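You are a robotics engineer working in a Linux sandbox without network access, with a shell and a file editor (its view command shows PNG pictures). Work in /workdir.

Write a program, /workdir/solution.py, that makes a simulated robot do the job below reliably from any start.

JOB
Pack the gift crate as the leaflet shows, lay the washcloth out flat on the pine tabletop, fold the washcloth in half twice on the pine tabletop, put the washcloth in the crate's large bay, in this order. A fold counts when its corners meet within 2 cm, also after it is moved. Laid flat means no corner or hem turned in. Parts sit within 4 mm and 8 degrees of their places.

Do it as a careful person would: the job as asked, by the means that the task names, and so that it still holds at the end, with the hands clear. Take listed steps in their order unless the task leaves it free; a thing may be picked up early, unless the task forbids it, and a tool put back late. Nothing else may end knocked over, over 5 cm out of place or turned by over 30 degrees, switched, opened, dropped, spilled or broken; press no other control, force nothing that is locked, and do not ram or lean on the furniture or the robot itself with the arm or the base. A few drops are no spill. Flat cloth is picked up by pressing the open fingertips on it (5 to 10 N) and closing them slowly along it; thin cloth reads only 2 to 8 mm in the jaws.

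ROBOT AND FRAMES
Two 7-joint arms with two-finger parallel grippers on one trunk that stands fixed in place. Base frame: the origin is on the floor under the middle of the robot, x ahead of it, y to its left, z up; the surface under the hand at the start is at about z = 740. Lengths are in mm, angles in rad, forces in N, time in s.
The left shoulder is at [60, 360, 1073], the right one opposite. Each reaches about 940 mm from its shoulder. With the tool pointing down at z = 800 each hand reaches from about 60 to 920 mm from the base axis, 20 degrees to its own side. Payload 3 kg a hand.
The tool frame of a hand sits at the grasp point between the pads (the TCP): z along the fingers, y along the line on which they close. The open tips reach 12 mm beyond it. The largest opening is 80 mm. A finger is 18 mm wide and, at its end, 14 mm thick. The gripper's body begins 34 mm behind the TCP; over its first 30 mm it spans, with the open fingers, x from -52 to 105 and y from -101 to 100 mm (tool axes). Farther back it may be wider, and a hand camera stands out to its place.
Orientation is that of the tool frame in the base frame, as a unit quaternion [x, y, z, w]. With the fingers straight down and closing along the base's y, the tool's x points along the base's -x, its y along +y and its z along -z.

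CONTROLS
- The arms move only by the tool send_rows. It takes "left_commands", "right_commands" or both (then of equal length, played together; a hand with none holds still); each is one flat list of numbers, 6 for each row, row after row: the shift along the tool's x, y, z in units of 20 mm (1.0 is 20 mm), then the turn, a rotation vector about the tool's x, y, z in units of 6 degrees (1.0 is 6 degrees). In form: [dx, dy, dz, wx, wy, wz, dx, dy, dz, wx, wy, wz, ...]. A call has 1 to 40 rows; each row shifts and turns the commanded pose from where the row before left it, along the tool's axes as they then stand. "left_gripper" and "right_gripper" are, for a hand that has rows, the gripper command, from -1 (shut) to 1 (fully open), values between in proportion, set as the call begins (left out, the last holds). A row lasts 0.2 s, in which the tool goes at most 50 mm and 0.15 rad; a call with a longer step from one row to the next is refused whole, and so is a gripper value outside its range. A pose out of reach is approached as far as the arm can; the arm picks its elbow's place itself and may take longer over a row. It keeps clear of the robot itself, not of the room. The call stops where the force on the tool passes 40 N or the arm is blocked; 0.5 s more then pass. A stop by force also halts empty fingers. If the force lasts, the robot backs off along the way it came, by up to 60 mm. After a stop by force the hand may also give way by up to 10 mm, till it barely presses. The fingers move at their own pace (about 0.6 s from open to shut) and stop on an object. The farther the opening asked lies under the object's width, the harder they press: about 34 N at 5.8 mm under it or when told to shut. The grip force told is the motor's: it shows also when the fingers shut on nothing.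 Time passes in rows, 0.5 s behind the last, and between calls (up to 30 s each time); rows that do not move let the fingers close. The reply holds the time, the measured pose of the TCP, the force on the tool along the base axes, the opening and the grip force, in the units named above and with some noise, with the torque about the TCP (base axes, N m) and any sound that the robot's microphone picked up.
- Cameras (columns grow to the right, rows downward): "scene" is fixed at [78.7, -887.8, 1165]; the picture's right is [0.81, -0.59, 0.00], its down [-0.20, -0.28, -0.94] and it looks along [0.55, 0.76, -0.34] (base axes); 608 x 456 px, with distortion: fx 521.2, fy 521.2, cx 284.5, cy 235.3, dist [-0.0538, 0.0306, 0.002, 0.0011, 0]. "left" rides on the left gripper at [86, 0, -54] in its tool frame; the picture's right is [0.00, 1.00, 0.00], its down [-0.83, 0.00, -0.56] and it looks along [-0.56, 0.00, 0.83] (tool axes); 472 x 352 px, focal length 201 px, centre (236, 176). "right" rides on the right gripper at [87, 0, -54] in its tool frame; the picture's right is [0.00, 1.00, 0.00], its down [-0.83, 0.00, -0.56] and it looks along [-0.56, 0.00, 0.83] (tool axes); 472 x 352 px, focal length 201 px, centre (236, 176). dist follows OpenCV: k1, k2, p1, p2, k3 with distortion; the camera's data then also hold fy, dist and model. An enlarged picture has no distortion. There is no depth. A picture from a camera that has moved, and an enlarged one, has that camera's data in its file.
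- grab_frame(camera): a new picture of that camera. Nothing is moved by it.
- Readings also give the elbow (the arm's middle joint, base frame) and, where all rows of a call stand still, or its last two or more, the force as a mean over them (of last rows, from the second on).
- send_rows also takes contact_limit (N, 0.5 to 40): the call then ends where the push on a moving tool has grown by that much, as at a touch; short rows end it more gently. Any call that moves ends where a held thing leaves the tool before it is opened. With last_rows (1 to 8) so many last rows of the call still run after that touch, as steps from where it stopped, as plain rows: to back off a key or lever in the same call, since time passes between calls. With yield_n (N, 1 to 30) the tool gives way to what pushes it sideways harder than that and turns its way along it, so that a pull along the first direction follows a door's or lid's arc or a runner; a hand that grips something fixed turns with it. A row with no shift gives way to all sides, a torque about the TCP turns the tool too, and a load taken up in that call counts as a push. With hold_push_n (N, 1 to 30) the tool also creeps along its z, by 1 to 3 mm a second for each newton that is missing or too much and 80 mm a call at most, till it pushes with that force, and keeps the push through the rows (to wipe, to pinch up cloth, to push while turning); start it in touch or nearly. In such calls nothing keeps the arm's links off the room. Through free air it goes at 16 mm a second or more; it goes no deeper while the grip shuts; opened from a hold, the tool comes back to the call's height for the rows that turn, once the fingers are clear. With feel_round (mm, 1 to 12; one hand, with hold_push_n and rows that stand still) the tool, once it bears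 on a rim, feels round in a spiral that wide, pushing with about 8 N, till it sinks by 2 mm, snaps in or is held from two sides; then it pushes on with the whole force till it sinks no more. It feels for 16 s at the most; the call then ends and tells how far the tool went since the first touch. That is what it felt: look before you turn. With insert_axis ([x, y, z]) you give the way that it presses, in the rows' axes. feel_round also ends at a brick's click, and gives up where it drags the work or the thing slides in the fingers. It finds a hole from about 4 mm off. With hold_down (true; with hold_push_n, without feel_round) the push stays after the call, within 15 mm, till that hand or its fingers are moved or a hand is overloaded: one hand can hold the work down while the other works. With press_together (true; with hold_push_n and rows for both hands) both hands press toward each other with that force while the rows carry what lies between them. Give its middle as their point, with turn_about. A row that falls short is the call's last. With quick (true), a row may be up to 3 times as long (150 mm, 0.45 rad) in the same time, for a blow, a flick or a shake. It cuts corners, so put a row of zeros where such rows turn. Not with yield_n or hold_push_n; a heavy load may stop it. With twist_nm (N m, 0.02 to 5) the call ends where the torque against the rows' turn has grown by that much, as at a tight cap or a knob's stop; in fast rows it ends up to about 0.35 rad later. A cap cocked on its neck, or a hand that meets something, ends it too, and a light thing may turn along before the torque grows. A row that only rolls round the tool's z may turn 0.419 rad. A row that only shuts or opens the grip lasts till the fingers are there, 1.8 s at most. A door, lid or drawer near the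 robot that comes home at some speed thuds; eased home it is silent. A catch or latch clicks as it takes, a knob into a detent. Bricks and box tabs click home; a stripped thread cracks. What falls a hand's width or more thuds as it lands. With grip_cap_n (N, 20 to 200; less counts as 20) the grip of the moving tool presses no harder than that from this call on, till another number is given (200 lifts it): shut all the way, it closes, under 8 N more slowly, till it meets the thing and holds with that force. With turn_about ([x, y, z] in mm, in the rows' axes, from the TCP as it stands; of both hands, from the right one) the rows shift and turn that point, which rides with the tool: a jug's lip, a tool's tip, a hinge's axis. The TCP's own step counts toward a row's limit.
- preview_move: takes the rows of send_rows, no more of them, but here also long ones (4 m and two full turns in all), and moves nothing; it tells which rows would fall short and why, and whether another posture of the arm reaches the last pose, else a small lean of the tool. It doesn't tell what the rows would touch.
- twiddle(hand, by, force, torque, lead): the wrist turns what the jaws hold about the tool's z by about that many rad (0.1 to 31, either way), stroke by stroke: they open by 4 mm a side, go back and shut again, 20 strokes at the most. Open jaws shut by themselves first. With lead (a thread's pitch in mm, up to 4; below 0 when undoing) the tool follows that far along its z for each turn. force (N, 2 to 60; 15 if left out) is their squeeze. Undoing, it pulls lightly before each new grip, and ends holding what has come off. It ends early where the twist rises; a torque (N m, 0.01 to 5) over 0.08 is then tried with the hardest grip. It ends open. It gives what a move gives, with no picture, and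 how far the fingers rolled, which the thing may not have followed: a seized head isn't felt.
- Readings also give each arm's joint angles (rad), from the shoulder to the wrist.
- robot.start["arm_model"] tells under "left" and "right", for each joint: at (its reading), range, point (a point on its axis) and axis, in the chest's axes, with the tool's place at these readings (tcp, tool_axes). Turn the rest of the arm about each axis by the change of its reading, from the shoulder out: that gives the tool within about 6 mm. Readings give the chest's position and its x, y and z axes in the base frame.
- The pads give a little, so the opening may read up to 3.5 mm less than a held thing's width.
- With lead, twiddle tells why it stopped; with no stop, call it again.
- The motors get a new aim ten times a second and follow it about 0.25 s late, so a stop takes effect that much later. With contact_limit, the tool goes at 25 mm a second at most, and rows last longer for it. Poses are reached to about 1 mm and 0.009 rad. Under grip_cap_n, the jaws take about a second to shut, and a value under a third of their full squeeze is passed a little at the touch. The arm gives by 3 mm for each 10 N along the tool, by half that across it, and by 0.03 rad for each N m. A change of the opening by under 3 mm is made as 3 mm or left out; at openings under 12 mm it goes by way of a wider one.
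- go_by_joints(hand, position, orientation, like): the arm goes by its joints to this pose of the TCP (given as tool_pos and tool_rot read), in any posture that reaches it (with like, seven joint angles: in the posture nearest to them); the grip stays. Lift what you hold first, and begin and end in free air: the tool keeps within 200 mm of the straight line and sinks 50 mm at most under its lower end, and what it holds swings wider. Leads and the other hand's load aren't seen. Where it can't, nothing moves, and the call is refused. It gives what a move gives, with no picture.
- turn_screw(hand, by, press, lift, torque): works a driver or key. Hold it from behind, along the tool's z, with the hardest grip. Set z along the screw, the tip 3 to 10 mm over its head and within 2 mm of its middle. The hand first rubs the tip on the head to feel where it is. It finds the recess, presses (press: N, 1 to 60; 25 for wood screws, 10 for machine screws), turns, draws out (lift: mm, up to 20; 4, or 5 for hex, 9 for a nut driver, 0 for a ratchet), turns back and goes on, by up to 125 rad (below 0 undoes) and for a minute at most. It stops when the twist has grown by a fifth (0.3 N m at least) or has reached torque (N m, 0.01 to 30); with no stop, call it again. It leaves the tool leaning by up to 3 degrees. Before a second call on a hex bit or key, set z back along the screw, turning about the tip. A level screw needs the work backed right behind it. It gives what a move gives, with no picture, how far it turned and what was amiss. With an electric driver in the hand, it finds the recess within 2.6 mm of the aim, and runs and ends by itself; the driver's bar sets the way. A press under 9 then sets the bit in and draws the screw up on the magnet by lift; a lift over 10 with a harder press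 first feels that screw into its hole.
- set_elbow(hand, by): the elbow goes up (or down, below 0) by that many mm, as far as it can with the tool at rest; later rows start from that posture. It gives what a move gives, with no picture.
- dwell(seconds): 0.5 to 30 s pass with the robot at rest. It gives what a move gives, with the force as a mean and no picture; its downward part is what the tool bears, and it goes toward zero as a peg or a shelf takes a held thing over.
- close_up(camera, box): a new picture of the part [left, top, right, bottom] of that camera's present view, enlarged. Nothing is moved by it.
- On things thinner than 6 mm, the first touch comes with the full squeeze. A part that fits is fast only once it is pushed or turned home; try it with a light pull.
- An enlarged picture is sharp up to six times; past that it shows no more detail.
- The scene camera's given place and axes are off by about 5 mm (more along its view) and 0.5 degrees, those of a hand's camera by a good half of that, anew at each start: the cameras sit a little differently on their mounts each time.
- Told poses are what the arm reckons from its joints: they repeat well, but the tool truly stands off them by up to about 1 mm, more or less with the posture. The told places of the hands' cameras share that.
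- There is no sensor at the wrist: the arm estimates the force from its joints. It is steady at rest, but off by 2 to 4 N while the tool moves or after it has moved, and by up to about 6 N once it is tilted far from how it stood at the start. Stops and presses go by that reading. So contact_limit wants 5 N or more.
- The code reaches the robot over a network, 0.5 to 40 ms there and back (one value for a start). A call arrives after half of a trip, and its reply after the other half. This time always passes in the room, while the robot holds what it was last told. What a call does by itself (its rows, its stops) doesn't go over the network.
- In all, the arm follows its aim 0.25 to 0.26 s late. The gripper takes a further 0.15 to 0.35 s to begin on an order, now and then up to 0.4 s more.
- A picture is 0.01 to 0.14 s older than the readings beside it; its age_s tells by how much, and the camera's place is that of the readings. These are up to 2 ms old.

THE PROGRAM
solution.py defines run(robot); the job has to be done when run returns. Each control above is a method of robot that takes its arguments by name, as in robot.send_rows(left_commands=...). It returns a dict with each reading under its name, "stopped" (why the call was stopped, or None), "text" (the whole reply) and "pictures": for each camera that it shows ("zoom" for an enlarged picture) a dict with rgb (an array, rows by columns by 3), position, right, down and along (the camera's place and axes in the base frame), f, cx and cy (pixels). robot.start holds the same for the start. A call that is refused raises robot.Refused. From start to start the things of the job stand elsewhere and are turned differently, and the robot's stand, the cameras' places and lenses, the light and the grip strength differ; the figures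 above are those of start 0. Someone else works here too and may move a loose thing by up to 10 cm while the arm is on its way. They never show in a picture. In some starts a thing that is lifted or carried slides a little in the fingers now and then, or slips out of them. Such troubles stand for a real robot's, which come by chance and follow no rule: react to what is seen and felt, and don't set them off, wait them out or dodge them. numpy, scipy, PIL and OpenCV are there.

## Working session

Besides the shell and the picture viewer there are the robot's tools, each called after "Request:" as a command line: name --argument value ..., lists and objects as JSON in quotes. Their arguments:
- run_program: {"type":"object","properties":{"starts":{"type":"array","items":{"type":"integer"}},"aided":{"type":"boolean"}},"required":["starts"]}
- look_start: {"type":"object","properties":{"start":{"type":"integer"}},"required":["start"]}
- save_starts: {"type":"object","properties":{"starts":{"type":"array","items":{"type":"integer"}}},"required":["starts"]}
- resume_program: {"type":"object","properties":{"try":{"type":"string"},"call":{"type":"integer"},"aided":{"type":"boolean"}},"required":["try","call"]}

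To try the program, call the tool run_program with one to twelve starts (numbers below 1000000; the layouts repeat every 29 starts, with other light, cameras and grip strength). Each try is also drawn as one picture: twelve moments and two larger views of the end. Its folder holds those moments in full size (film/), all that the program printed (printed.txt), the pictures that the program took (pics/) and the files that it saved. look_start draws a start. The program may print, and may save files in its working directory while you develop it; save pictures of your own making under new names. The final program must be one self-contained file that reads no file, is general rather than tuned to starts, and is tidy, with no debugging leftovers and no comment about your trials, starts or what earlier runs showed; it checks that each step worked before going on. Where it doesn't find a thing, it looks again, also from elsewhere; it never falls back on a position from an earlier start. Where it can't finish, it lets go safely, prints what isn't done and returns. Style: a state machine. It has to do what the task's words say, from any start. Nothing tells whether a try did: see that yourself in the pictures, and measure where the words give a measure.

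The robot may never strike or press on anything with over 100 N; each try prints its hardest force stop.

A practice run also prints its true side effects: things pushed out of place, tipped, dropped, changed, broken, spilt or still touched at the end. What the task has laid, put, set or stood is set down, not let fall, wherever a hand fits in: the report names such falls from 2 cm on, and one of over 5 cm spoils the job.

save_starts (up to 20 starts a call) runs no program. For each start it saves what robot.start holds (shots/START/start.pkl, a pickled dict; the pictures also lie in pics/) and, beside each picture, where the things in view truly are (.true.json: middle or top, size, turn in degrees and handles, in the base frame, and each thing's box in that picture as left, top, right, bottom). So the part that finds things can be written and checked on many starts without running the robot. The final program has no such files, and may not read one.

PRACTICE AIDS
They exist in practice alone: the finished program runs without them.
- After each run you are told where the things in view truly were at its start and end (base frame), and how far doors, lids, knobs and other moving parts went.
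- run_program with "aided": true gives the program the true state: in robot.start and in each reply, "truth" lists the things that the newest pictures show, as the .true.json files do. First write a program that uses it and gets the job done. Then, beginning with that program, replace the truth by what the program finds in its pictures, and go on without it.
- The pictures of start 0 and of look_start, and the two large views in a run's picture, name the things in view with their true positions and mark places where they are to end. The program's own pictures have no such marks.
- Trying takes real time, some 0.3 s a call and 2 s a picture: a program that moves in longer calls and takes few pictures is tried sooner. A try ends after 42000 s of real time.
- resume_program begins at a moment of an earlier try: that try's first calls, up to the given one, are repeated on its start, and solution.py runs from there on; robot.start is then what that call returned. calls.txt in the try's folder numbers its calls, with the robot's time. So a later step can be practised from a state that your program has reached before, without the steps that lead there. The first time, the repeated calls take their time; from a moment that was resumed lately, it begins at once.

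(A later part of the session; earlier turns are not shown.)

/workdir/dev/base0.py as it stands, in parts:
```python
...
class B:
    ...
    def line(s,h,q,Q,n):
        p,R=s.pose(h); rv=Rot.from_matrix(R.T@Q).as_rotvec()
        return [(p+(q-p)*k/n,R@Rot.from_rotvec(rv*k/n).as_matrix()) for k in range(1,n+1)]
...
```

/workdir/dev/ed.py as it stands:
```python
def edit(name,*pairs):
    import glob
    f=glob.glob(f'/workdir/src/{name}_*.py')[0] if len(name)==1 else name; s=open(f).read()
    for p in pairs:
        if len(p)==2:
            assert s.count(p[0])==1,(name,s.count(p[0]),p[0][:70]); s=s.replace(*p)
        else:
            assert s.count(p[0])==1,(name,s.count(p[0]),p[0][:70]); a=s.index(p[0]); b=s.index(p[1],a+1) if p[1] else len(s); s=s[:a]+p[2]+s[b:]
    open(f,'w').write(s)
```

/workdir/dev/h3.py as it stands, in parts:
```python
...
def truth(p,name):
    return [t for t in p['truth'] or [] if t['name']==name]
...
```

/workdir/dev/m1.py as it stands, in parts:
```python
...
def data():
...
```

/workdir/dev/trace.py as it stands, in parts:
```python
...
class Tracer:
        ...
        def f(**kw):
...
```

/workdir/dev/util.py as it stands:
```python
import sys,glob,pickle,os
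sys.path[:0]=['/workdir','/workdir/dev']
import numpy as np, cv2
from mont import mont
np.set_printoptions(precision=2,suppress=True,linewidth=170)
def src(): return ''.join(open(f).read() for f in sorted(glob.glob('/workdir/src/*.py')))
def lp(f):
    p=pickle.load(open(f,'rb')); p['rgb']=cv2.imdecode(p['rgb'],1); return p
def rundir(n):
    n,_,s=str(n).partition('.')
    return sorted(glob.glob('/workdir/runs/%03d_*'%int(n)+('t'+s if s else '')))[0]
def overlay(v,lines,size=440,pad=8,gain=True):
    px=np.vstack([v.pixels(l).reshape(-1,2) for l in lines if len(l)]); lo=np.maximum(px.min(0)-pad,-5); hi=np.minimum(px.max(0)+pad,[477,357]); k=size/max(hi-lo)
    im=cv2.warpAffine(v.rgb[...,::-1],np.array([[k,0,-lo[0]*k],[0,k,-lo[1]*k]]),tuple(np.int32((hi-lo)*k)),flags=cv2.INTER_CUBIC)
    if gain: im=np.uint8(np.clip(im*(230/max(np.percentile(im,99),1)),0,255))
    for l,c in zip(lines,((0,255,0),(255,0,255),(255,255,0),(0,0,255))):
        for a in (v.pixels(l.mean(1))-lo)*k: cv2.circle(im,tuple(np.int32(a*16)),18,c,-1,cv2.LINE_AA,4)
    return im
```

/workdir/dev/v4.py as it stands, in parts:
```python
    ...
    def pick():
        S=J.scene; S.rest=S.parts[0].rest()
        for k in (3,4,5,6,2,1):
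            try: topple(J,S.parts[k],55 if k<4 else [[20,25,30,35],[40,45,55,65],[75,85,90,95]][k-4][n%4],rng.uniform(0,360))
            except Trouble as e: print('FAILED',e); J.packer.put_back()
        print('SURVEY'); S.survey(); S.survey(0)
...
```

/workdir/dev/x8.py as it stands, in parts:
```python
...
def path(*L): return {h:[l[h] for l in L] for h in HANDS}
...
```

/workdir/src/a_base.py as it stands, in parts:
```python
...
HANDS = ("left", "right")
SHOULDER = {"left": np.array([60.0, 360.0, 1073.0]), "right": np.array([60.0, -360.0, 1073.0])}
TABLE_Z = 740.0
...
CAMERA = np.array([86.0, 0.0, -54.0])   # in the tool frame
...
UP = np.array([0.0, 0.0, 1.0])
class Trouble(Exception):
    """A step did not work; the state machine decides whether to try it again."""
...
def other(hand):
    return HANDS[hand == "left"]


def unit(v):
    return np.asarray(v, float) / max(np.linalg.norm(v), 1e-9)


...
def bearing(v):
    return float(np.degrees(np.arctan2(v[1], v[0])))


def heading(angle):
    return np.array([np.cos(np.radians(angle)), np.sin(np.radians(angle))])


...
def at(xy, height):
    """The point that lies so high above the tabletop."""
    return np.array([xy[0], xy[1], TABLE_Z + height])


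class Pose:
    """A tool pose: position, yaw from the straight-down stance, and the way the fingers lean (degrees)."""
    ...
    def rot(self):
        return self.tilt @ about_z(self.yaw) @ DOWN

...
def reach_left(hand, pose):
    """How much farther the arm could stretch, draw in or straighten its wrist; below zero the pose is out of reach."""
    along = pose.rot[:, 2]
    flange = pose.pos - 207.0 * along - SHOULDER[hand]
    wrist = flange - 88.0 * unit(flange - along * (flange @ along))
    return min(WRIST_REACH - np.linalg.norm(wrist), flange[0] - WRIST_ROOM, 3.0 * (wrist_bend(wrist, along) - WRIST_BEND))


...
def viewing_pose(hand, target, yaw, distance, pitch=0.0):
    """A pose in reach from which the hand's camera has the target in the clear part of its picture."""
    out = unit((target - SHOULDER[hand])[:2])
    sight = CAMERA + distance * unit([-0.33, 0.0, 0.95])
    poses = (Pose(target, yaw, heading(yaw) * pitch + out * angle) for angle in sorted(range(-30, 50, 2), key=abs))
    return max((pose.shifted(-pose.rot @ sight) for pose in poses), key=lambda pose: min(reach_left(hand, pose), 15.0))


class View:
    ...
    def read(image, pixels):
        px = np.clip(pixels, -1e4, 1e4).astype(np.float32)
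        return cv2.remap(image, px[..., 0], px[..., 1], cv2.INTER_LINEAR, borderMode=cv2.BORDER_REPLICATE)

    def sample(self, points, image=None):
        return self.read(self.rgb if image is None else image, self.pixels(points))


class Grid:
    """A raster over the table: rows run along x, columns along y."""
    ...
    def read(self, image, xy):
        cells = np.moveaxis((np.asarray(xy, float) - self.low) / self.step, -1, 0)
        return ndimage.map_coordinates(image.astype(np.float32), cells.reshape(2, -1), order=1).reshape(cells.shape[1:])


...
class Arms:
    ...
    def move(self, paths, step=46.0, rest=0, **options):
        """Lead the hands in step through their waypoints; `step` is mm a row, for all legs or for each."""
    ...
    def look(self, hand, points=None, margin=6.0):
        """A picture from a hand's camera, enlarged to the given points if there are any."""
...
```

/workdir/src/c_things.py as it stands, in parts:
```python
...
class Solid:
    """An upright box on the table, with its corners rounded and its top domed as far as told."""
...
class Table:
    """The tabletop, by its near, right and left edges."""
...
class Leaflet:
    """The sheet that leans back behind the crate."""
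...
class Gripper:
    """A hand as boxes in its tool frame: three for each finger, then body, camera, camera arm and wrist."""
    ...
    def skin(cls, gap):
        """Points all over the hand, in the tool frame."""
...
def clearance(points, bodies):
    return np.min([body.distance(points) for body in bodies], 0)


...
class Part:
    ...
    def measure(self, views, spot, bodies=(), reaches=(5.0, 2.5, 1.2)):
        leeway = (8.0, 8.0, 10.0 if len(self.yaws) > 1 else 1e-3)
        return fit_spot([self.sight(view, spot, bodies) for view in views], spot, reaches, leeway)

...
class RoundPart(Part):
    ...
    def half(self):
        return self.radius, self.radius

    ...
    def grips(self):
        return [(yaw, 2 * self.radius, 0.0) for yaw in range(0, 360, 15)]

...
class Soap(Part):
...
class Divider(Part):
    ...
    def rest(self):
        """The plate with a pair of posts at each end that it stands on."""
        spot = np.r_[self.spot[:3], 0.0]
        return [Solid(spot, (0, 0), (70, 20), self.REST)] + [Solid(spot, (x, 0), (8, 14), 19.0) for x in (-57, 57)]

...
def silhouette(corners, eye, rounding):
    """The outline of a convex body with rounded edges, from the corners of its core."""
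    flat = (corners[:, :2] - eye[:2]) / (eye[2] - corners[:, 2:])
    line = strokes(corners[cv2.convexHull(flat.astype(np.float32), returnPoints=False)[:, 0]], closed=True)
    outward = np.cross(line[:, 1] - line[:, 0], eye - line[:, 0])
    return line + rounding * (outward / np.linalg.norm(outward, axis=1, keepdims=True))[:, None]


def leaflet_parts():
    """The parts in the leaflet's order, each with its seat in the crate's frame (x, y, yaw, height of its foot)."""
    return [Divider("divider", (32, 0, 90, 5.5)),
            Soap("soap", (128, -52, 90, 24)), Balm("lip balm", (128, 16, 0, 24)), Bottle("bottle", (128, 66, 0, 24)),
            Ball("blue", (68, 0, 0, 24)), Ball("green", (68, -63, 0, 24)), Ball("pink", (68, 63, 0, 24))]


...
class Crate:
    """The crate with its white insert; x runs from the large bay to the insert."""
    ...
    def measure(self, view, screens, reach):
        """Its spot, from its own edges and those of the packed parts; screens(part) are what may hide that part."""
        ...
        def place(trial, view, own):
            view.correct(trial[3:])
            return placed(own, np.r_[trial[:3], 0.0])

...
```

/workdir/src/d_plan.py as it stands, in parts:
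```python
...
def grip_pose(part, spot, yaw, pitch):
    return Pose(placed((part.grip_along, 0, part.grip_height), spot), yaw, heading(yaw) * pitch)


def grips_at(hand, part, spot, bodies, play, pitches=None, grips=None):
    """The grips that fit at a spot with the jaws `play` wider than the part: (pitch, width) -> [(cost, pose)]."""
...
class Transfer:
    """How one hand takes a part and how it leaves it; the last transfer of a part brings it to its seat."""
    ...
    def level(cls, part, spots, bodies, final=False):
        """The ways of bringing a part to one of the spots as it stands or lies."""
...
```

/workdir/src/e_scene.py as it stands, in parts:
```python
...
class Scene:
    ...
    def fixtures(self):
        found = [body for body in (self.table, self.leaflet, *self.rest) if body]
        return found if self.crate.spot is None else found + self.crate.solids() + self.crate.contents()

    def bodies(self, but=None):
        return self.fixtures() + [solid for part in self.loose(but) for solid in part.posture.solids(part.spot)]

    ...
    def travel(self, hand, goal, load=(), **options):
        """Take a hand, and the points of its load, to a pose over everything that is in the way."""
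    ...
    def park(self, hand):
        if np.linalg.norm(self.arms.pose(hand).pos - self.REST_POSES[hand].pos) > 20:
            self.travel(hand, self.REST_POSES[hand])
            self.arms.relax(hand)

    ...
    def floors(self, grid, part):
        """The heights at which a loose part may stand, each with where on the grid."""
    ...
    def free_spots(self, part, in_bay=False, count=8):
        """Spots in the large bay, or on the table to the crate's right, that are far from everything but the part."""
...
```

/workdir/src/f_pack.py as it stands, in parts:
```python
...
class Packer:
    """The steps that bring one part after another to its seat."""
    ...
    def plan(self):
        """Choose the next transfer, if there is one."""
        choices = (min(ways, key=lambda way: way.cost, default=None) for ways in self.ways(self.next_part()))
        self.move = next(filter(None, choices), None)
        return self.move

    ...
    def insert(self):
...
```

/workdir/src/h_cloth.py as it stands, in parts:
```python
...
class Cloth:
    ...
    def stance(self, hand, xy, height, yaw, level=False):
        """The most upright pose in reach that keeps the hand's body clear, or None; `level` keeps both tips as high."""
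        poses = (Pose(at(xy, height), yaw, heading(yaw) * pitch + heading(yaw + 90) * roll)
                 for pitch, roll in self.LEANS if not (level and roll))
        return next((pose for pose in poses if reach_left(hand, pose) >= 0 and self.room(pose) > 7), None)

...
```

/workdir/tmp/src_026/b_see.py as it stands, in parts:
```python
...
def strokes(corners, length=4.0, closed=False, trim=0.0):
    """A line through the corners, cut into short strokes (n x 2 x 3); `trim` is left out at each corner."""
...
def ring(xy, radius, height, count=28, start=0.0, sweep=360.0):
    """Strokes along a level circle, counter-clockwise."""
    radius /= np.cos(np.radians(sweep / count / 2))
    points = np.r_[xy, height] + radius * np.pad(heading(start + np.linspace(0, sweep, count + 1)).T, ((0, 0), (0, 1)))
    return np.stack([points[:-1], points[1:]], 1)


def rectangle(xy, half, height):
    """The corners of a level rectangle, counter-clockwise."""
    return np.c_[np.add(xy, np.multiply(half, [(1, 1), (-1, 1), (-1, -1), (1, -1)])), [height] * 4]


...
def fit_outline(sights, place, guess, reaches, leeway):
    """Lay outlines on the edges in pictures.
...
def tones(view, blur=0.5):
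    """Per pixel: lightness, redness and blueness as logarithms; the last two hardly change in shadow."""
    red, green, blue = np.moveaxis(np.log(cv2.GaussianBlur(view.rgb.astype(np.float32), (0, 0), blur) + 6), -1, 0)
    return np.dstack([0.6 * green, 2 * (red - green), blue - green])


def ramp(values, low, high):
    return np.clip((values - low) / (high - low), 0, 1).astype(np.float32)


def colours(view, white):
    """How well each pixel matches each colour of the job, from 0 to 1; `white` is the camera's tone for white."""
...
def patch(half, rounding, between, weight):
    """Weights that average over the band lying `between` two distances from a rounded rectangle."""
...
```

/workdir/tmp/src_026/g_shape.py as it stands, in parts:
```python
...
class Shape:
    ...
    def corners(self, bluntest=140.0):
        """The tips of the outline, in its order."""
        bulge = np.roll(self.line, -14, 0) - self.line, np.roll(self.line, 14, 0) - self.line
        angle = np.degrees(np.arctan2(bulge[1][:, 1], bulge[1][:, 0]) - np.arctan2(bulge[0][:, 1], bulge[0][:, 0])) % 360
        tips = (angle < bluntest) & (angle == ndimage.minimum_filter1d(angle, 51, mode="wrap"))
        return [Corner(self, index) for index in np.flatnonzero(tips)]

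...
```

View /workdir/tmp/a.png

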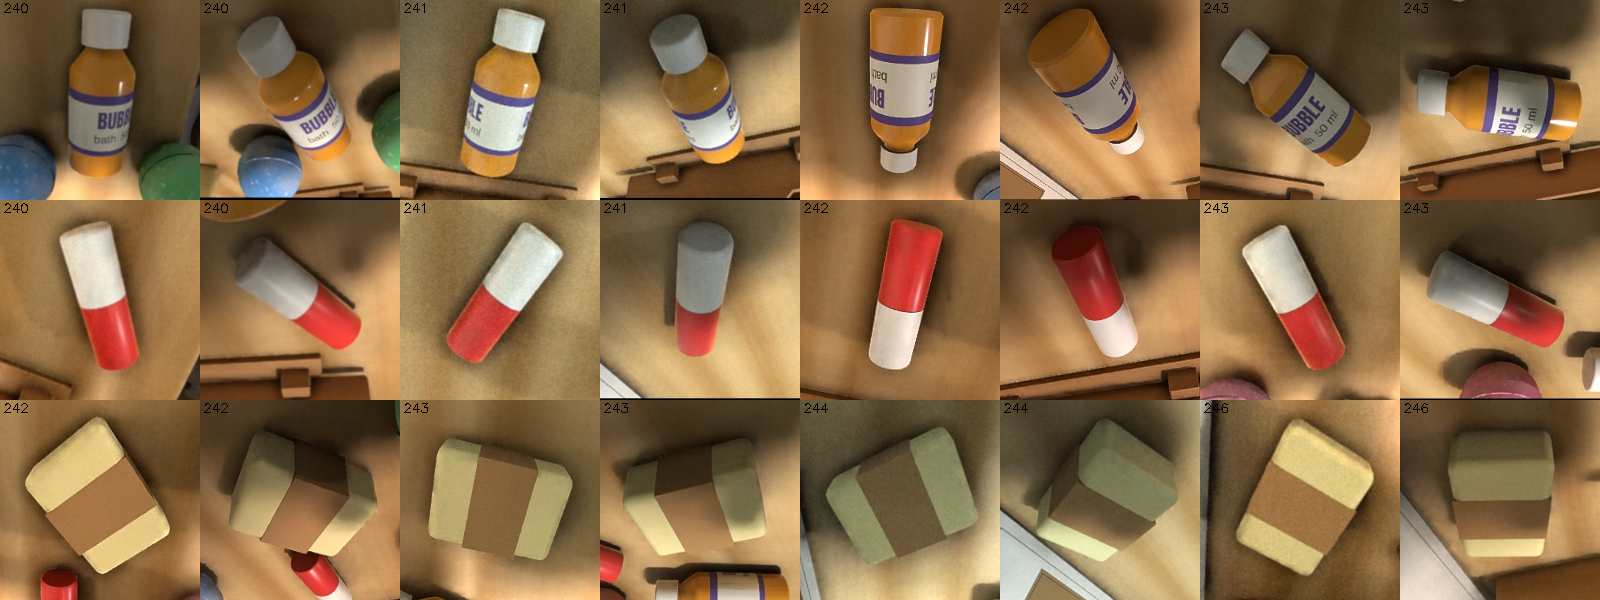

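```bash
cd /workdir && cat > tmp/e.py <<'E'
import sys; sys.path.insert(0,'dev')
from ed import edit
edit('b',('''def disc(inner, outer, weight):''','''def stripe(low, high, half_width, weight):
    """Weights that average over a piece of the x axis."""
    middle = patch(((high - low) / 2, half_width), 0, (-99, 0), weight)
    return lambda xy: middle(xy - ((low + high) / 2, 0))


def disc(inner, outer, weight):'''),
('''def mosaic(views''','''def dark_lines(view, scale):
    """How much darker than its surroundings each place is, spread by a millimetre; `scale` is pixels to the mm."""
    grey = cv2.GaussianBlur(view.rgb.max(2), (0, 0), 0.15 * scale)
    darker = np.log(cv2.medianBlur(grey, int(1.5 * scale) * 2 + 1) + 6.0) - np.log(grey + 6.0)
    return cv2.GaussianBlur(ramp(darker, 0.02, 0.25), (0, 0), 0.8 * scale)


def mosaic(views'''),
('''def placed(points, spot):''','''def axes_round(direction):
    """Three axes, as rows, of which the last has this direction."""
    aside = unit(np.cross(UP + [1e-3, 0, 0], direction))
    return np.array([aside, np.cross(unit(direction), aside), unit(direction)])


def placed(points, spot):'''))
edit('c',('''        lines = [ring((0, 0), self.barrels[-1][0] - 0.3, self.height, 20)]
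''','''        sweep = 360 if eye[2] > self.height else 160
        lines = [ring((0, 0), self.barrels[-1][0] - 0.3, self.height, sweep // 18, toward - sweep / 2, sweep)]
'''),
('''(62, "orange", disc(11, 16, 0.6))
''','''(62, "orange", disc(11, 16, 0.6))

    def lying_pattern(self):
        return ((28, "orange", stripe(-40, -30, 10, 0.25)), (28, "white", stripe(-24, 2, 10, 0.4)),
                (28, "orange", stripe(8, 22, 10, 0.25)), (24, "white", stripe(30, 40, 7, 0.3)),
                (24, "white", patch((42, 17), 0, (6, 12), -0.6)), (28, "white", stripe(8, 22, 10, -0.2)))
'''),
('''                (50, "orange", disc(11, 18, -0.6)))
''','''                (50, "orange", disc(11, 18, -0.6)))

    def lying_pattern(self):
        return ((14, "red", stripe(-27, 1, 6, 0.55)), (14, "white", stripe(5, 27, 6, 0.45)),
                (14, "white", patch((29, 10), 0, (5, 11), -0.3)), (14, "red", patch((29, 10), 0, (5, 11), -0.6)))
'''),
('''    def solids(self, spot):
        return [Solid(spot, (0, 0), self.half, self.height, self.radius, 23.0)]
''','''class Soap(Part):''','''    def solids(self, spot):
        return [Solid(spot, (0, 0), self.half, self.height, self.radius, self.DOME)]

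    def outline(self, eye):
        middle = UP * self.height / 2
        far = np.linalg.norm(eye - middle)
        circle = ring((0, 0), self.radius * np.sqrt(1 - (self.radius / far) ** 2), self.radius ** 2 / far, 36)
        return middle + circle @ axes_round(eye - middle)

    def band_axis(self, views, middle):
        """The near edge of the band round its middle shows as a dark line."""
        turns = [Rotation.from_euler("yz", (tilt, yaw), degrees=True).as_matrix() for tilt in range(0, 91, 3)
                 for yaw in np.linspace(0, 360, 1 + int(120 * np.sin(np.radians(tilt))), endpoint=False)]
        circles = np.einsum("nij,kj->nki", turns, ring((0, 0), self.radius - 0.5, 0.0, 60)[:, 0])
        axes, scores = np.array(turns)[..., 2], 0.0
        for view in views:
            back, far = unit(view.pos - middle), np.linalg.norm(view.pos - middle)
            seams = circles + (axes * np.sign(axes @ back)[:, None])[:, None] * self.BAND
            dark = view.sample(middle + seams, dark_lines(view, view.f / far))
            scores = scores + np.sum(dark * (seams @ back > 0.5 * self.radius), 1)
        return axes[np.argmax(scores)]

    def fit_body(self, views, middle, axis):
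        """The band's middle and the share of the outline that fits, with the flat foot opposite the axis."""
        profile = [(self.DOME * np.cos(angle), self.DOME * np.sin(angle) + self.BAND * np.sign(angle))
                   for angle in np.radians(np.linspace(-60.5, 89, 18))]
        body = np.vstack([ring((0, 0), radius, height, 40)[:, 0] for radius, height in profile]) @ axes_round(axis)
        sights = [(view, tones(view), silhouette(body, view.pos - middle, 0.0)) for view in views]
        return fit_outline(sights, lambda trial, _, own: own + trial, middle, (5.0, 3.0, 1.6), 8.0)


'''),
('''    radius, height, grip_height, lying_grip, steady = 24.0, 51.0, 31.5, 28.0, 16.0
''','''    radius, height, grip_height, lying_grip, steady = 24.0, 51.0, 31.5, 28.0, 16.0
    DOME, BAND = 23.0, 4.0      # the radius of its halves and half the width of the band between them
'''),
('''                (40, "pale", patch(self.half, 0, (2, 8), -0.7)))
''','''                (40, "pale", patch(self.half, 0, (2, 8), -0.7)))

    def lying_pattern(self):
        return ((24, "pale", patch((18, 26), 0, (-99, 0), 1.85)), (24, "pale", patch((18, 10), 0, (-99, 0), -1.3)),
                (24, "pale", patch((20, 28), 0, (2, 8), -0.7)))
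'''),
('''            lines.append(strokes([(x, -10, self.height), (x, 10, self.height)], 2.5))
''','''            if eye[2] > self.height + 0.3 * abs(eye[1]):
                lines.append(strokes([(x, -10, self.height), (x, 10, self.height)], 2.5))
'''),
('''    flat = (corners[:, :2] - eye[:2]) / (eye[2] - corners[:, 2:])
''','''    seen = (corners - eye) @ axes_round(eye - corners.mean(0)).T
    flat = seen[:, :2] / -seen[:, 2:]
'''),
('''class Toppled(Part):''','''def silhouette(''','''class Toppled(Part):
    """A part that has fallen over. Its frame stands under its middle, with x toward the part's top."""
    yaws = tuple(range(0, 360, 10))
    pitches = tuple(range(-60, 35, 5))

    def __init__(self, part, tilt=90.0):
        self.part, self.name, self.tilt, self.sure_score = part, part.name, tilt, part.sure_score
        self.half, self.height = (part.height / 2, part.half[0]), 2 * part.half[1]
        self.radius, self.grips = np.hypot(*self.half), [(turn, 2 * part.half[0], 0.0) for turn in (0, 180)]
        self.grip_along, self.grip_height = part.grip_height - self.half[0], part.lying_grip
        self.foot = np.array([-self.half[0], 0.0, self.height / 2])
        self.swatches = [(colour, np.roll(point, 1) + self.foot) for colour, point in part.swatches]

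    @property
    def spot(self):
        return self.part.spot

    @spot.setter
    def spot(self, spot):
        self.part.spot = spot

    def pattern(self):
        return self.part.lying_pattern()

    def solids(self, spot):
        return [Solid(spot, (0, 0), self.half, self.height)]

    def outline(self, eye):
        return np.roll(self.part.outline(np.roll(eye - self.foot, -1)), 1, -1) + self.foot


class ToppledBall(Toppled):
    def __init__(self, part, tilt):
        super().__init__(part, tilt)
        self.grip_along, self.foot[2] = 0.0, part.DOME

    def solids(self, spot):
        return self.part.solids(spot)


'''))
E
python3 tmp/e.py; cat > dev/m3.py <<'E'
import sys,time; sys.path.insert(0,'dev')
from m1 import *
rng=np.random.default_rng(0)
for e in data():
    if 'ball' not in e['name']: continue
    b=[p for p in leaflet_parts() if p.name==e['name']][0]; V=[e['V'][i] for i in (0,2,3)]; t0=time.time()
    spot,sh=b.measure(V,np.r_[e['c'][:2]+rng.uniform(-2,2,2),0,-2.])
    mid=at(spot,23.5); ax=b.band_axis(V,mid); a0=ax
    v=min(e['V'],key=lambda v:abs(unit(v.pos-mid)@ax))
    F=[b.fit_body(e['V'],mid,ax*s) for s in (1,-1)]; G=[b.fit_body([v],f[0],ax*s)[1] for f,s in zip(F,(1,-1))]; k=int(G[1]>G[0])
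    ax=b.band_axis(e['V'],F[k][0]); ax=ax*np.sign(ax@a0)*(1,-1)[k]
    print(e['s'],e['name'][:4],'true',e['tilt'],e['az'],e['yaw'],'| tilt %.0f (%.0f) az %.0f'%(np.degrees(np.arccos(ax[2])),np.degrees(np.arccos(a0[2])),bearing(ax)),'off %.0f'%np.degrees(np.arcsin(unit(v.pos-mid)@ax)),np.array([f[1] for f in F]),np.array(G),F[k][0]-e['c'],'%.1fs'%(time.time()-t0))
E
python3 dev/m3.py
```

```text
240 blue true 0 -60 -115.0 | tilt 174 (6) az -42 off -44 [0.81 0.79] [0.95 0.97] [-0.44 -0.37 -1.06] 0.6s
240 gree true 114 -90 -172.0 | tilt 114 (72) az -98 off -6 [0.8  0.92] [0.68 0.94] [-0.03  0.53  0.78] 0.6s
241 blue true 114 -180 -113.0 | tilt 114 (69) az 173 off -5 [0.75 0.9 ] [0.72 0.94] [ 0.68 -0.56  0.48] 0.6s
241 gree true 45 90 -37.0 | tilt 45 (36) az 80 off 0 [0.88 0.82] [0.97 0.76] [ 0.01 -1.5  -0.66] 0.6s
241 pink true 90 -60 -150.0 | tilt 90 (84) az -60 off -9 [0.93 0.79] [0.94 0.69] [-1.21  0.43  0.54] 0.6s
242 blue true 114 -60 155.0 | tilt 114 (72) az -65 off -6 [0.77 0.95] [0.65 0.94] [-0.93  0.64  0.91] 0.5s
242 gree true 114 -90 24.0 | tilt 114 (72) az -82 off -5 [0.79 0.94] [0.71 0.94] [-0.38  0.16  1.13] 0.5s
242 pink true 90 90 0.0 | tilt 90 (84) az 89 off -7 [0.92 0.75] [0.94 0.64] [-0.08 -1.52  0.33] 0.6s
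243 blue true 114 -30 -107.0 | tilt 114 (69) az -33 off -4 [0.73 0.94] [0.76 0.94] [0.37 1.36 0.52] 0.5s
243 gree true 114 90 49.0 | tilt 114 (63) az 88 off -19 [0.89 0.91] [0.91 0.93] [ 1.25 -0.4   0.54] 0.6s
244 blue true 0 29 -57.0 | tilt 6 (6) az 138 off 45 [0.88 0.87] [0.97 0.97] [-0.92 -0.53 -0.37] 0.6s
244 gree true 114 90 -155.0 | tilt 114 (69) az 98 off -21 [0.85 0.92] [0.83 0.93] [-0.8  -1.52  1.47] 0.5s
244 pink true 71 90 -45.0 | tilt 72 (63) az 91 off -2 [0.92 0.82] [0.95 0.78] [-1.33 -1.78  0.56] 0.5s
246 blue true 90 -60 32.0 | tilt 90 (84) az -58 off -9 [0.93 0.81] [0.94 0.71] [-1.1   1.06  0.14] 0.4s
247 blue true 114 90 26.0 | tilt 114 (60) az 101 off -21 [0.89 0.89] [0.92 0.94] [ 1.05 -0.16  0.71] 0.3s
247 gree true 114 120 31.0 | tilt 114 (60) az 121 off -15 [0.88 0.93] [0.78 0.94] [0.9  0.22 0.79] 0.4s
247 pink true 90 120 -151.0 | tilt 90 (84) az 119 off -6 [0.89 0.78] [0.86 0.78] [ 1.33  0.09 -0.08] 0.4s
249 blue true 114 150 -71.0 | tilt 114 (60) az 147 off -8 [0.79 0.89] [0.74 0.94] [ 1.19 -0.73  0.95] 0.4s
249 gree true 45 0 -35.0 | tilt 135 (48) az 172 off -28 [0.92 0.92] [0.93 0.94] [-0.5   0.32 -0.26] 0.3s
```

```bash
cd /workdir; cat > tmp/e.py <<'E'
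import sys; sys.path.insert(0,'dev')
from ed import edit
edit('c',('''    def find(self, views, palettes, grid, floor, likelihood):''','''    def postures(self):
        """The ways of standing or lying that have a pattern of their own."""
        return [self, Toppled(self)] if hasattr(self, "lying_pattern") else [self]

    def find(self, views, palettes, grid, floor, likelihood):'''))
edit('e',('''    def view_of(self''','''    def find_crate''','''    def viewpoint(self, hand, target, turn, distance, pitch):
        """The pose from which to look at the target; `turn` is the hand's yaw from the direction of its arm."""
        yaw = bearing(target - SHOULDER[hand]) + (turn if hand == "right" else -turn)
        return viewing_pose(hand, target, yaw, distance, pitch)

    def view_of(self, hand, points, turn, distance, pitch=0.0, aside=(0.0, 0.0)):
        """Go and take a picture of the points."""
        self.park(other(hand))
        self.travel(hand, self.viewpoint(hand, np.mean(points, 0) + np.r_[aside, 0.0], turn, distance, pitch), gap=80, rest=1)
        return self.arms.look(hand, points)

'''),
('''    def survey(self, beside''',None,'''    def nearer_hand(self, xy):
        return "left" if xy[1] > self.crate.spot[1] + Crate.HALF[1] else "right"

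    def survey(self, beside=-245.0):
        """Two pictures of the table to one side of the crate, what colours they show, and the grid that they cover."""
        middle = self.crate.spot[:2] + (-20, beside)
        hand, area = self.nearer_hand(middle), np.vstack([rectangle(middle, (215, 135), TABLE_Z + up) for up in (0, 50)])
        views = [self.view_of(hand, area, 80 * (beside < 0), 340, -15, (aside, 0)) for aside in (60, -70)]
        return views, [colours(view, self.white[hand]) for view in views], Grid(middle - (290, 200), middle + (290, 200), 2.0)

    def search(self, part, postures, views, palettes, grid):
        """The best sign of the part on the grid, in any of these postures."""
        far = 0.0 if part.spot is None else np.linalg.norm(grid.xy - part.spot[:2], axis=-1)
        signs = [Sign(0.0, 0.0, None, part)]
        for posture, (floor, allowed) in itertools.product(postures, self.floors(grid, part)):
            score, spot = posture.find(views, palettes, grid, floor, allowed * (1 - 0.35 * ramp(far, 110, 150)))
            if score > 0.6:
                spot, share = posture.measure(views, spot)
                signs.append(Sign(min(score, share / 0.3), score * share, spot, posture))
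        return max(signs, key=lambda sign: sign.weight)

    def find_parts(self):
        """Look for the loose parts to the crate's right, in it and to its left, till all are found beyond doubt."""
        best = {part: Sign(0.0, 0.0, None, part) for part in self.parts if not part.packed}
        last = next(iter(best)).spot
        for beside in sorted((-245.0, 0.0, 240.0), key=lambda y: y if last is None else abs(self.crate.spot[1] + y - last[1])):
            pictures = self.survey(beside)
            for part in [part for part in best if best[part].sure < 1]:
                sign = self.search(part, [part] if part.spot is None else part.postures(), *pictures)
                best[part] = max(best[part], sign, key=lambda sign: sign.sure)
            if all(sign.sure >= 1 for sign in best.values()):
                break
        for part, sign in best.items():
            if sign.sure < 0.6:
                raise Trouble(f"the {part.name} is nowhere to be seen")
            part.upset |= part.spot is not None and np.linalg.norm((sign.spot - part.spot)[:2]) > 6
            if part.upset or part.spot is None:
                part.spot, part.posture = sign.spot, sign.posture
        for part in best:
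            if part.upset:
                self.examine(part)
                part.upset = False

    def examine(self, part):
        """Look closely at a part that may have fallen over, to learn how it stands or lies."""
        hand, reach = self.nearer_hand(part.spot), part.posture.radius + 12
        area = np.vstack([placed(rectangle((0, 0), (reach, reach), up), part.spot) for up in (0, part.posture.height)])
        views = [self.view_of(hand, area, turn, self.CLOSE, pitch) for turn, pitch in ((170, 0), (60, 25), (0, 0))]
        palettes = [colours(view, self.white[hand]) for view in views]
        sign = self.search(part, part.postures(), views, palettes, Grid(part.spot[:2] - reach - 20, part.spot[:2] + reach + 20, 2.0))
        if sign.sure < 0.6:
            raise Trouble(f"the {part.name} does not show from near by")
        part.spot, part.posture = sign.spot, sign.posture
        if isinstance(part, Ball):
            self.examine_ball(part, hand, area, views)

    def examine_ball(self, ball, hand, area, views):
        """Its band tells its axis, and seen along the band its flat foot shows in the outline."""
        def slant(stance):
            pose = self.viewpoint(hand, area.mean(0), stance[0], self.CLOSE, stance[1])
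            free = clearance(pose.place(Gripper.skin(80)), self.bodies()).min() > 14 and reach_left(hand, pose) > 0
            return abs(unit(pose.place(CAMERA) - middle) @ axis) if free else 1.0

        middle = placed(UP * ball.DOME, ball.spot)
        middle, _ = ball.fit_body(views, middle, ball.band_axis(views, middle))
        axis = ball.band_axis(views, middle)
        if axis[2] < np.cos(np.radians(ball.steady)):
            turn, pitch = min(itertools.product(range(-90, 181, 15), (0, 10, 20, 30)), key=slant)
            side = self.view_of(hand, area, turn, self.CLOSE, pitch)
            axis = max((axis, -axis), key=lambda way: ball.fit_body([side], middle, way)[1])
            middle, _ = ball.fit_body(views + [side], middle, axis)
            ball.posture = ToppledBall(ball, np.degrees(np.arccos(axis[2])))
            ball.spot = np.r_[middle[:2], bearing(axis), ball.spot[3]]
'''),
('''class Scene:
''','''Sign = collections.namedtuple("Sign", "sure weight spot posture")       # of a part; from 1 on it is beyond doubt


class Scene:
'''),
('''
    def __init__(self, arms):''','''    CLOSE = 190.0       # from how far a close look is taken

    def __init__(self, arms):'''))
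edit('c',('''        self.posture = self     # or how it lies, once it has toppled
''','''        self.posture = self     # or how it lies, once it has toppled
        self.upset = False      # whether that may have changed unseen
'''))
E
python3 tmp/e.py; cat > dev/m4.py <<'E'
import sys,time; sys.path.insert(0,'dev')
from m1 import *
N={'divider':'crate divider','soap':'guest soap','lip balm':'lip balm','bottle':'bubble bath bottle'}
def scene_of(d):
    S=Scene(None); t=open(d+'/printed.txt').read(); b=[float(x) for x in re.findall(r'-?\d+\.?\d*',re.search('BOUNDS.*',t)[0])]
    S.table=Table(*b[:3]); S.leaflet=Leaflet(*b[3:]); S.crate.spot=np.array([float(x) for x in re.findall(r'-?\d+\.?\d*',re.search('CAL.*',t)[0])[:4]]); return S
def fmt(s,c): return '%.2f %.2f '%s[:2]+(str(np.r_[s.spot[:2]-c[:2],s.spot[2:]].round().astype(int)) if s.sure else '')
if __name__=='__main__':
  for e in data():
    S=scene_of(e['d']); V=e['V']
    if e['name']=='survey':
        V=V[:2]; pal=[colours(v,e['white']) for v in V]; m=S.crate.spot[:2]+(-20,-245); g=Grid(m-(290,200),m+(290,200),2.)
        for p in S.parts[1:4]:
            t=[t for q in e['P'] for t in truth(q,N[p.name])][0]; c=np.array(t['centre'])
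            print('  S',e['s'],p.name[:4],t['tilt'],t['yaw']+90,*[fmt(S.search(p,[q],V,pal,g),c) for q in p.postures()],sep=' | ')
    elif 'ball' not in e['name']:
        p=[p for p in S.parts if p.name==e['name']][0]; V=[V[i] for i in (0,2,3)]; pal=[colours(v,e['white']) for v in V]; g=Grid(e['c'][:2]-70,e['c'][:2]+70,2.)
        print(e['s'],p.name[:4],e['yaw']+90,*[fmt(S.search(p,[q],V,pal,g),e['c']) for q in p.postures()],sep=' | ')
E
time python3 dev/m4.py
```

```text
240 | bott | 90.0 | 0.00 0.00  | 1.33 0.83 [  0  -2 270   0]
240 | lip  | -60.0 | 0.00 0.00  | 1.08 0.59 [ -2   2 300   0]
  S | 240 | soap | 90 | 202.0 | 0.93 0.41 [  3   1 105   0] | 1.69 0.95 [ 0  0 22  0]
  S | 240 | lip  | 90 | -60.0 | 0.70 0.16 [ 15 -80   0   0] | 1.09 0.46 [ -2   3 299   0]
  S | 240 | bott | 90 | 90.0 | 0.21 0.05 [202 192   0   0] | 1.06 0.48 [  2   0 264   0]
241 | bott | 268.0 | 0.51 0.12 [-24   0   0   0] | 1.45 0.98 [ -1  -3 268   0]
241 | lip  | 241.0 | 0.00 0.00  | 1.14 0.74 [  0  -1 241   0]
  S | 241 | soap | 0 | 95.0 | 1.73 1.03 [0 0 5 0] | 0.46 0.17 [-1  2 96  0]
  S | 241 | lip  | 90 | 241.0 | 0.56 0.13 [-144   41    0    0] | 1.22 0.52 [  0   0 239   0]
  S | 241 | bott | 90 | 268.0 | 0.53 0.11 [ 84 112   0   0] | 1.38 0.62 [  0  -2 267   0]
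242 | bott | 90.0 | 0.13 0.03 [ 42 -52   0   0] | 1.45 1.00 [-1  2 90  0]
242 | lip  | 91.0 | 0.63 0.12 [  2 -21   0   0] | 1.07 0.80 [ 0 -1 91  0]
242 | soap | 220.0 | 0.77 0.18 [ -2  -1 124   0] | 1.54 1.30 [ 0  0 40  0]
  S | 242 | soap | 90 | 220.0 | 0.76 0.32 [ -5  -4 130   0] | 1.80 1.44 [ 0  0 40  0]
  S | 242 | lip  | 90 | 91.0 | 0.65 0.16 [131 -77   0   0] | 1.16 0.58 [ 0 -3 90  0]
  S | 242 | bott | 90 | 90.0 | 0.24 0.06 [-41 191   0   0] | 1.54 0.84 [-1  1 90  0]
243 | bott | 149.0 | 0.00 0.00  | 1.39 1.02 [  3   0 331   0]
243 | lip  | -60.0 | 0.00 0.00  | 1.00 0.61 [  1   1 300   0]
243 | soap | 260.0 | 0.37 0.08 [ -4  -9 178   0] | 1.75 1.47 [ 1  0 80  0]
  S | 243 | soap | 90 | 260.0 | 0.83 0.32 [  3   7 171   0] | 1.84 1.26 [ 2  0 80  0]
  S | 243 | lip  | 90 | -60.0 | 0.56 0.11 [132 207   0   0] | 1.00 0.52 [  0   3 301   0]
  S | 243 | bott | 90 | 149.0 | 0.47 0.11 [ 73 115   0   0] | 1.39 0.69 [  3  -1 331   0]
244 | bott | 0.0 | 0.64 0.21 [-26  -3   0   0] | 1.30 0.85 [ 1 -1  0  0]
244 | lip  | 118.0 | 0.23 0.05 [-28  50   0   0] | 0.94 0.53 [  0  -2 119   0]
244 | soap | -68.0 | 0.00 0.00  | 1.58 1.15 [ -1  -1 112   0]
  S | 244 | soap | 90 | -68.0 | 0.76 0.28 [-4 -5 22  0] | 1.65 1.05 [ -1  -1 112   0]
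  S | 244 | lip  | 90 | 118.0 | 0.30 0.07 [315 116   0   0] | 1.01 0.50 [  0  -3 118   0]
  S | 244 | bott | 90 | 0.0 | 0.43 0.10 [  9 133   0   0] | 1.31 0.66 [ 1 -1  0  0]
246 | bott | 90.0 | 0.00 0.00  | 1.35 0.85 [ -1  -1 271   0]
246 | lip  | 91.0 | 0.13 0.03 [-15 -51   0   0] | 1.13 0.80 [  0   1 270   0]
246 | soap | -18.0 | 0.00 0.00  | 1.64 1.34 [ -1   1 162   0]
  S | 246 | soap | 90 | -18.0 | 0.74 0.32 [-2 -5 66  0] | 1.58 0.98 [ -1   1 162   0]
  S | 246 | lip  | 90 | 91.0 | 0.38 0.08 [178 126   0   0] | 1.13 0.58 [ -1   0 271   0]
  S | 246 | bott | 90 | 90.0 | 0.36 0.09 [188 201   0   0] | 1.38 0.63 [  0  -1 271   0]
247 | bott | 90.0 | 0.00 0.00  | 1.32 0.98 [ 1  3 90  0]
247 | lip  | 150.0 | 0.63 0.22 [5 9 0 0] | 0.98 0.61 [  2   0 151   0]
247 | soap | -46.0 | 0.00 0.00  | 1.60 1.19 [  1   1 134   0]
  S | 247 | soap | 90 | -46.0 | 1.03 0.42 [ 0  0 45  0] | 1.71 0.89 [ -1   2 134   0]
  S | 247 | lip  | 90 | 150.0 | 0.89 0.25 [ 5 -3  0  0] | 1.01 0.53 [  2  -1 150   0]
  S | 247 | bott | 90 | 90.0 | 0.49 0.10 [143 -47   0   0] | 1.44 0.90 [ 0  3 91  0]
249 | bott | -60.0 | 0.61 0.17 [-25   1   0   0] | 1.42 0.98 [  1  -2 300   0]
249 | lip  | -60.0 | 0.00 0.00  | 1.06 0.69 [  1  -2 120   0]
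249 | soap | 238.0 | 0.67 0.15 [  0  -3 138   0] | 1.66 1.41 [ 0  1 58  0]
  S | 249 | soap | 90 | 238.0 | 0.63 0.24 [  0   3 139   0] | 1.70 1.06 [ 0  0 58  0]
  S | 249 | lip  | 90 | -60.0 | 0.56 0.14 [ 3 -4  0  0] | 1.06 0.46 [  1  -3 123   0]
  S | 249 | bott | 90 | -60.0 | 0.36 0.08 [ 90 192   0   0] | 1.49 0.93 [  1  -2 300   0]
real	1m46.556s
user	1m46.243s
sys	0m0.276s
```

```bash
cd /workdir; cat > tmp/e.py <<'E'
import sys; sys.path.insert(0,'dev')
from ed import edit
edit('c',('''        self.posture = self     # or how it lies, once it has toppled
''','''        self.upright = self
        self.posture = self     # or how it lies, once it has toppled
'''),
('''    def __init__(self, part, tilt=90.0):''','''def silhouette(''','''    def __init__(self, part, tilt=90.0):
        self.upright, self.name, self.tilt, self.sure_score = part, part.name, tilt, 0.9 * part.sure_score
        self.half, self.height = (part.height / 2, part.half[0]), 2 * part.half[1]
        self.radius, self.foot = np.hypot(*self.half), np.array([-self.half[0], 0.0, self.height / 2])
        self.grips = [(turn, 2 * part.half[0], 0.0) for turn in (0, 180)]
        self.grips += [(turn, part.height, 6.0) for turn in (90, 270) if part.height < 64]
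        self.grip_along, self.grip_height = part.grip_height - self.half[0], part.lying_grip
        self.swatches = [(colour, np.roll(point, 1) + self.foot) for colour, point in part.swatches]

    @property
    def spot(self):
        return self.upright.spot

    @spot.setter
    def spot(self, spot):
        self.upright.spot = spot

    def pattern(self):
        return self.upright.lying_pattern()

    def solids(self, spot):
        return [Solid(spot, (0, 0), self.half, self.height)]

    def outline(self, eye):
        return np.roll(self.upright.outline(np.roll(eye - self.foot, -1)), 1, -1) + self.foot


class ToppledBall(Toppled):
    def __init__(self, ball, tilt):
        super().__init__(ball, tilt)
        self.grip_along, self.foot[2] = 0.0, ball.DOME
        self.grips += [(turn, 49.0, 8.0) for turn in range(0, 360, 30) if turn % 90]

    def solids(self, spot):
        return self.upright.solids(spot)


'''))
edit('d',('''    return Pose(placed((part.grip_along, 0, part.grip_height), spot), yaw, heading(yaw) * pitch)
''','''    along = part.grip_along * abs(heading(yaw - spot[2])[0])
    return Pose(placed((along, 0, part.grip_height), spot), yaw, heading(yaw) * pitch)
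'''),
('''        self.take, self.leave = take[1], leave[1]
''','''        self.start, self.take, self.leave = part.spot, take[1], leave[1]
'''),
('''    @classmethod
    def righting(''','''class Hold:''','''    @classmethod
    def righting(cls, toppled, start, spots, bodies, tilt=0.0):
        """The ways of leaving a toppled part at this tilt on one of the spots, by a turn about the jaws' line."""
        part = toppled.upright
        for hand, (turn, width, _) in itertools.product(HANDS, toppled.grips[:2]):
            sense, round_about = (-1 if turn else 1), [(yaw, width, 0.0) for yaw in range(0, 360, 20)]
            takes = grips_at(hand, toppled, start, bodies, cls.TAKE_PLAY, grips=[(turn, width, 0.0)])
            pairs = [(grip, pitch, short) for grip in takes for pitch in range(-85, 50, 5)
                     if -3 < (short := toppled.tilt - tilt - sense * (pitch - grip[0])) < (3 if tilt else part.steady)]
            for spot in spots if pairs else ():
                leaves = grips_at(hand, part, spot, bodies, cls.TAKE_PLAY, {pitch for _, pitch, _ in pairs}, round_about)
                yield from (cls(hand, toppled, spot, grip, take, (cost + 8 * abs(short) / part.steady, pose))
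                            for grip, pitch, short in pairs for take in takes[grip]
                            for cost, pose in leaves.get((pitch, width), ()))


'''))
edit('f',('''            turned = (spot''','''        if any(grips_at(hand, posture''','''            tilt = 90.0 * (posture.tilt > 100)
            if tilt:
                yield Transfer.righting(posture, part.spot, free[:3], bodies, tilt)
            turned = (spot + (0, 0, yaw, 0) for spot in free for yaw in (90, 270, 0, 180))
            handy = (spot for spot in turned if any(Transfer.righting(posture, spot, [spot], bodies, tilt)))
            yield Transfer.level(posture, list(itertools.islice(handy, 4)), bodies)
'''),
('''                if neighbour.spot[3] == 0:
''','''                if neighbour.spot[3] == 0 and neighbour.posture is neighbour:
'''),
('''        part, yaw = self.move.part, self.move.take.yaw
''','''    def pick(self):''','''        move = self.move
        return grip_pose(move.part, move.part.spot, move.take.yaw + move.part.spot[2] - move.start[2], move.pitch)

'''),
('''        part.spot = self.move.goal
''','''        part.spot, part.upright.upset = self.move.goal, part is not part.upright
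'''),
('''        part, hand = self.move.part, self.move.hand
        try:
''','''        part, hand = self.move.part, self.move.hand
        part.upright.upset = True
        try:
'''))
edit('e',('''            if part.upset:
                self.examine(part)
                part.upset = False
''','''            if part.upset and not isinstance(part, Divider):
                self.examine(part)
            part.upset = False
'''))
E
python3 tmp/e.py; cat dev/k1.py | head -40
```

```text
# offline: how often can a toppled part be righted
import sys; sys.path.insert(0,'dev')
from util import *
from tr import truth
import time
exec(src())
NAME={'divider':'crate divider','soap':'guest soap','lip balm':'lip balm','bottle':'bubble bath bottle'}
def scene(n,k):
    T=truth(n); g=lambda n:[t for t in T if t['name']==n]; c=np.array(g("crate's large bay")[0]['top'][:2])+[64.5,0]; balls=g('gift ball')
    s=Scene(None); s.crate.spot=np.r_[c,0,0]; s.table=Table(c[0]-208,c[1]-365,c[1]+495); s.leaflet=Leaflet(c[0]+180,c[1]+85)
    for i,p in enumerate(s.parts):
        t=g(NAME[p.name])[0] if p.name in NAME else balls.pop(); p.spot=np.r_[t['centre'][:2],t['yaw'],t['foot_top_z'][0]-740]; p.packed=i<k
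    s.rest=Solid(np.r_[s.parts[0].spot[:3],0],(0,0),(70,20),19.)
    return s
def one(a):
    n,k=a; rng=np.random.default_rng(n*10+k); s=scene(n,k); p=s.parts[k]; t=Toppled(p,90 if k<4 else rng.choice([71,100])); B=s.bodies(but=p)
    for _ in range(999):
        u=rng.random()**2; xy=p.spot[:2]*(1-u)+s.crate.spot_of(p.seat)[:2]*u+rng.normal(0,25,2)
        t.spot=np.r_[xy,rng.uniform(0,360),5*(box_distance(xy-s.crate.spot[:2],Crate.HALF)<0)]
        h=placed(t.hull(),t.spot); h[:,2]=750
        if clearance(h,B[1:]).min()>(0 if k<4 else -5) and s.table.holds(h).all(): break
    t0=time.process_time(); S=s.free_spots(p); best=lambda o:min(o,key=lambda m:m.cost,default=None)
    m=best(Transfer.righting(t,S,B)); r='R' if m else '-'
    if not m:
        m=best(Transfer.level(t,[q+(0,0,90,0) for q in S[:3]],B)); r='s' if m else '-'
    return r+('b' if t.spot[3] else '')+('%s%d/%d'%(m.hand[0],m.pitch,m.leave.lean@heading(m.leave.yaw)+.01) if r=='R' else ''),time.process_time()-t0
if __name__=='__main__':
    from multiprocessing import Pool
    for k in (1,2,3,4,6):
        R=Pool(8).map(one,[(n,k) for n in range(29)]); print(k,' '.join(r for r,_ in R),'cpu %.1f'%max(t for _,t in R))
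```

```bash
cd /workdir && python3 - <<'E'
s=open('dev/k1.py').read()
s=s.replace("s.rest=Solid(np.r_[s.parts[0].spot[:3],0],(0,0),(70,20),19.)","s.rest=s.parts[0].rest()")
s=s.replace("t=Toppled(p,90 if k<4 else rng.choice([71,100]))","t=p.posture=Toppled(p) if k<4 else ToppledBall(p,rng.choice([71,90,114,114]))")
a=s.index("    t0=time.process_time()"); b=s.index("if __name__")
s=s[:a]+'''    t0=time.process_time(); P=Packer(s); r='%d%s:'%(t.tilt,'b' if t.spot[3] else '')
    for _ in range(6):
        m=P.plan()
        if not m: r+='-'; break
        if m.final: break
        if m.part is m.part.upright: r+='n'; m.part.spot=m.goal; continue
        turn=abs(m.leave.lean@heading(m.leave.yaw)-m.pitch)
        if turn<1: r+='s'; p.spot=m.goal
        elif turn<30:
            top=m.leave.rot@m.take.rot.T@np.r_[heading(p.spot[2]),0]; r+='h'; p.spot=np.r_[m.goal[:2],bearing(top),0]; p.posture=ToppledBall(p,90)
        else: r+='R'; p.spot=m.goal; p.posture=p
    else: r+='!'
    return r,time.process_time()-t0
'''+s[b:]
s=s.replace("Pool(8)","Pool(2)").replace("range(29)])","range(0,29,2)])")
open('dev/k1.py','w').write(s)
E
time OMP_NUM_THREADS=1 timeout 560 python3 dev/k1.py
```

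```text
1 90:sR 90:- 90b:nsR 90:nsR 90:sRn 90:- 90:- 90:- 90:- 90:nsR 90:- 90:Rn 90:sR 90:- 90:sR cpu 13.7
2 90:nsR 90:R 90:nnnR 90:sR 90:nnnnsR! 90:- 90:nnnR 90b:sR 90:sR 90:nnnnsR! 90:sR 90:- 90:nsR 90b:R 90:nsR cpu 15.8
3 90:sR 90b:- 90:R 90:R 90:R 90:- 90:- 90:nR 90:nnn- 90:- 90:- 90:- 90:- 90:- 90:- cpu 9.3
4 114:hsR 90:R 114:hR 114:hR 114b:hR 114b:shR 114b:hR 90:R 114b:hR 90:R 114b:shR 114:hR 114:hR 71:sR 71:R cpu 12.5
6 90:sR 114:hR 114:hR 114:shR 114:hR 114:hR 90:R 114:hR 114:hR 71:sR 114:hR 114:hR 114:hR 90:sR 90b:- cpu 13.5
real	3m35.271s
user	6m52.557s
sys	0m0.253s
```

```bash
cd /workdir; python3 - <<'E'
s=open('dev/k1.py').read()
s=s.replace("if not m: r+='-'; break","""if not m:
            B=s.bodies(but=p); F=s.free_spots(p); q=p.posture
            r+='-[fix%d fix8:%d all%d free%d ri%d bay%d @%s]'%(sum(len(grips_at(h,q,p.spot,s.fixtures(),16)) for h in HANDS),sum(len(grips_at(h,q,p.spot,s.fixtures(),7)) for h in HANDS),sum(len(grips_at(h,q,p.spot,B,16)) for h in HANDS),len(F),
               sum(any(Transfer.righting(q,f+(0,0,90,0),[f],B)) for f in F) if q is not p else -1,len(s.free_spots(p,True)),np.int32(p.spot-s.crate.spot)[:3]); break""")
s=s.replace("for k in (1,2,3,4,6)","for k in eval(sys.argv[1])")
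open('dev/k1.py','w').write(s)
E
time OMP_NUM_THREADS=1 timeout 560 python3 dev/k1.py 1,3
```

```text
1 90:sR 90:-[fix0 fix8:0 all0 free8 ri3 bay5 @[ 136 -171   32]] 90b:nsR 90:nsR 90:sRn 90:-[fix0 fix8:0 all0 free8 ri0 bay5 @[  -8 -138  137]] 90:-[fix0 fix8:0 all0 free7 ri2 bay5 @[ 118 -151  226]] 90:-[fix0 fix8:0 all0 free5 ri0 bay5 @[ 147 -133  105]] 90:-[fix0 fix8:0 all0 free7 ri1 bay5 @[ 134 -128   94]] 90:nsR 90:-[fix0 fix8:0 all0 free7 ri0 bay5 @[ 148 -128  277]] 90:Rn 90:sR 90:-[fix0 fix8:0 all0 free7 ri0 bay5 @[ 135 -136   78]] 90:sR cpu 13.8
3 90:sR 90b:-[fix0 fix8:0 all0 free8 ri6 bay5 @[  3   6 279]] 90:R 90:R 90:R 90:-[fix0 fix8:0 all0 free8 ri1 bay5 @[166 130 308]] 90:-[fix0 fix8:0 all0 free8 ri4 bay5 @[167 142 163]] 90:nR 90:nnn-[fix2 fix8:2 all2 free8 ri8 bay1 @[144 151   6]] 90:-[fix0 fix8:0 all0 free8 ri6 bay5 @[161 146  36]] 90:-[fix0 fix8:0 all0 free8 ri1 bay5 @[192 121 342]] 90:-[fix0 fix8:0 all0 free8 ri6 bay5 @[165 139 165]] 90:-[fix0 fix8:0 all0 free8 ri2 bay5 @[124 139 339]] 90:-[fix0 fix8:0 all0 free8 ri4 bay5 @[ 79 138   9]] 90:-[fix0 fix8:0 all0 free8 ri2 bay5 @[216 128  88]] cpu 12.4
real	1m22.883s
user	2m37.613s
sys	0m0.156s
```

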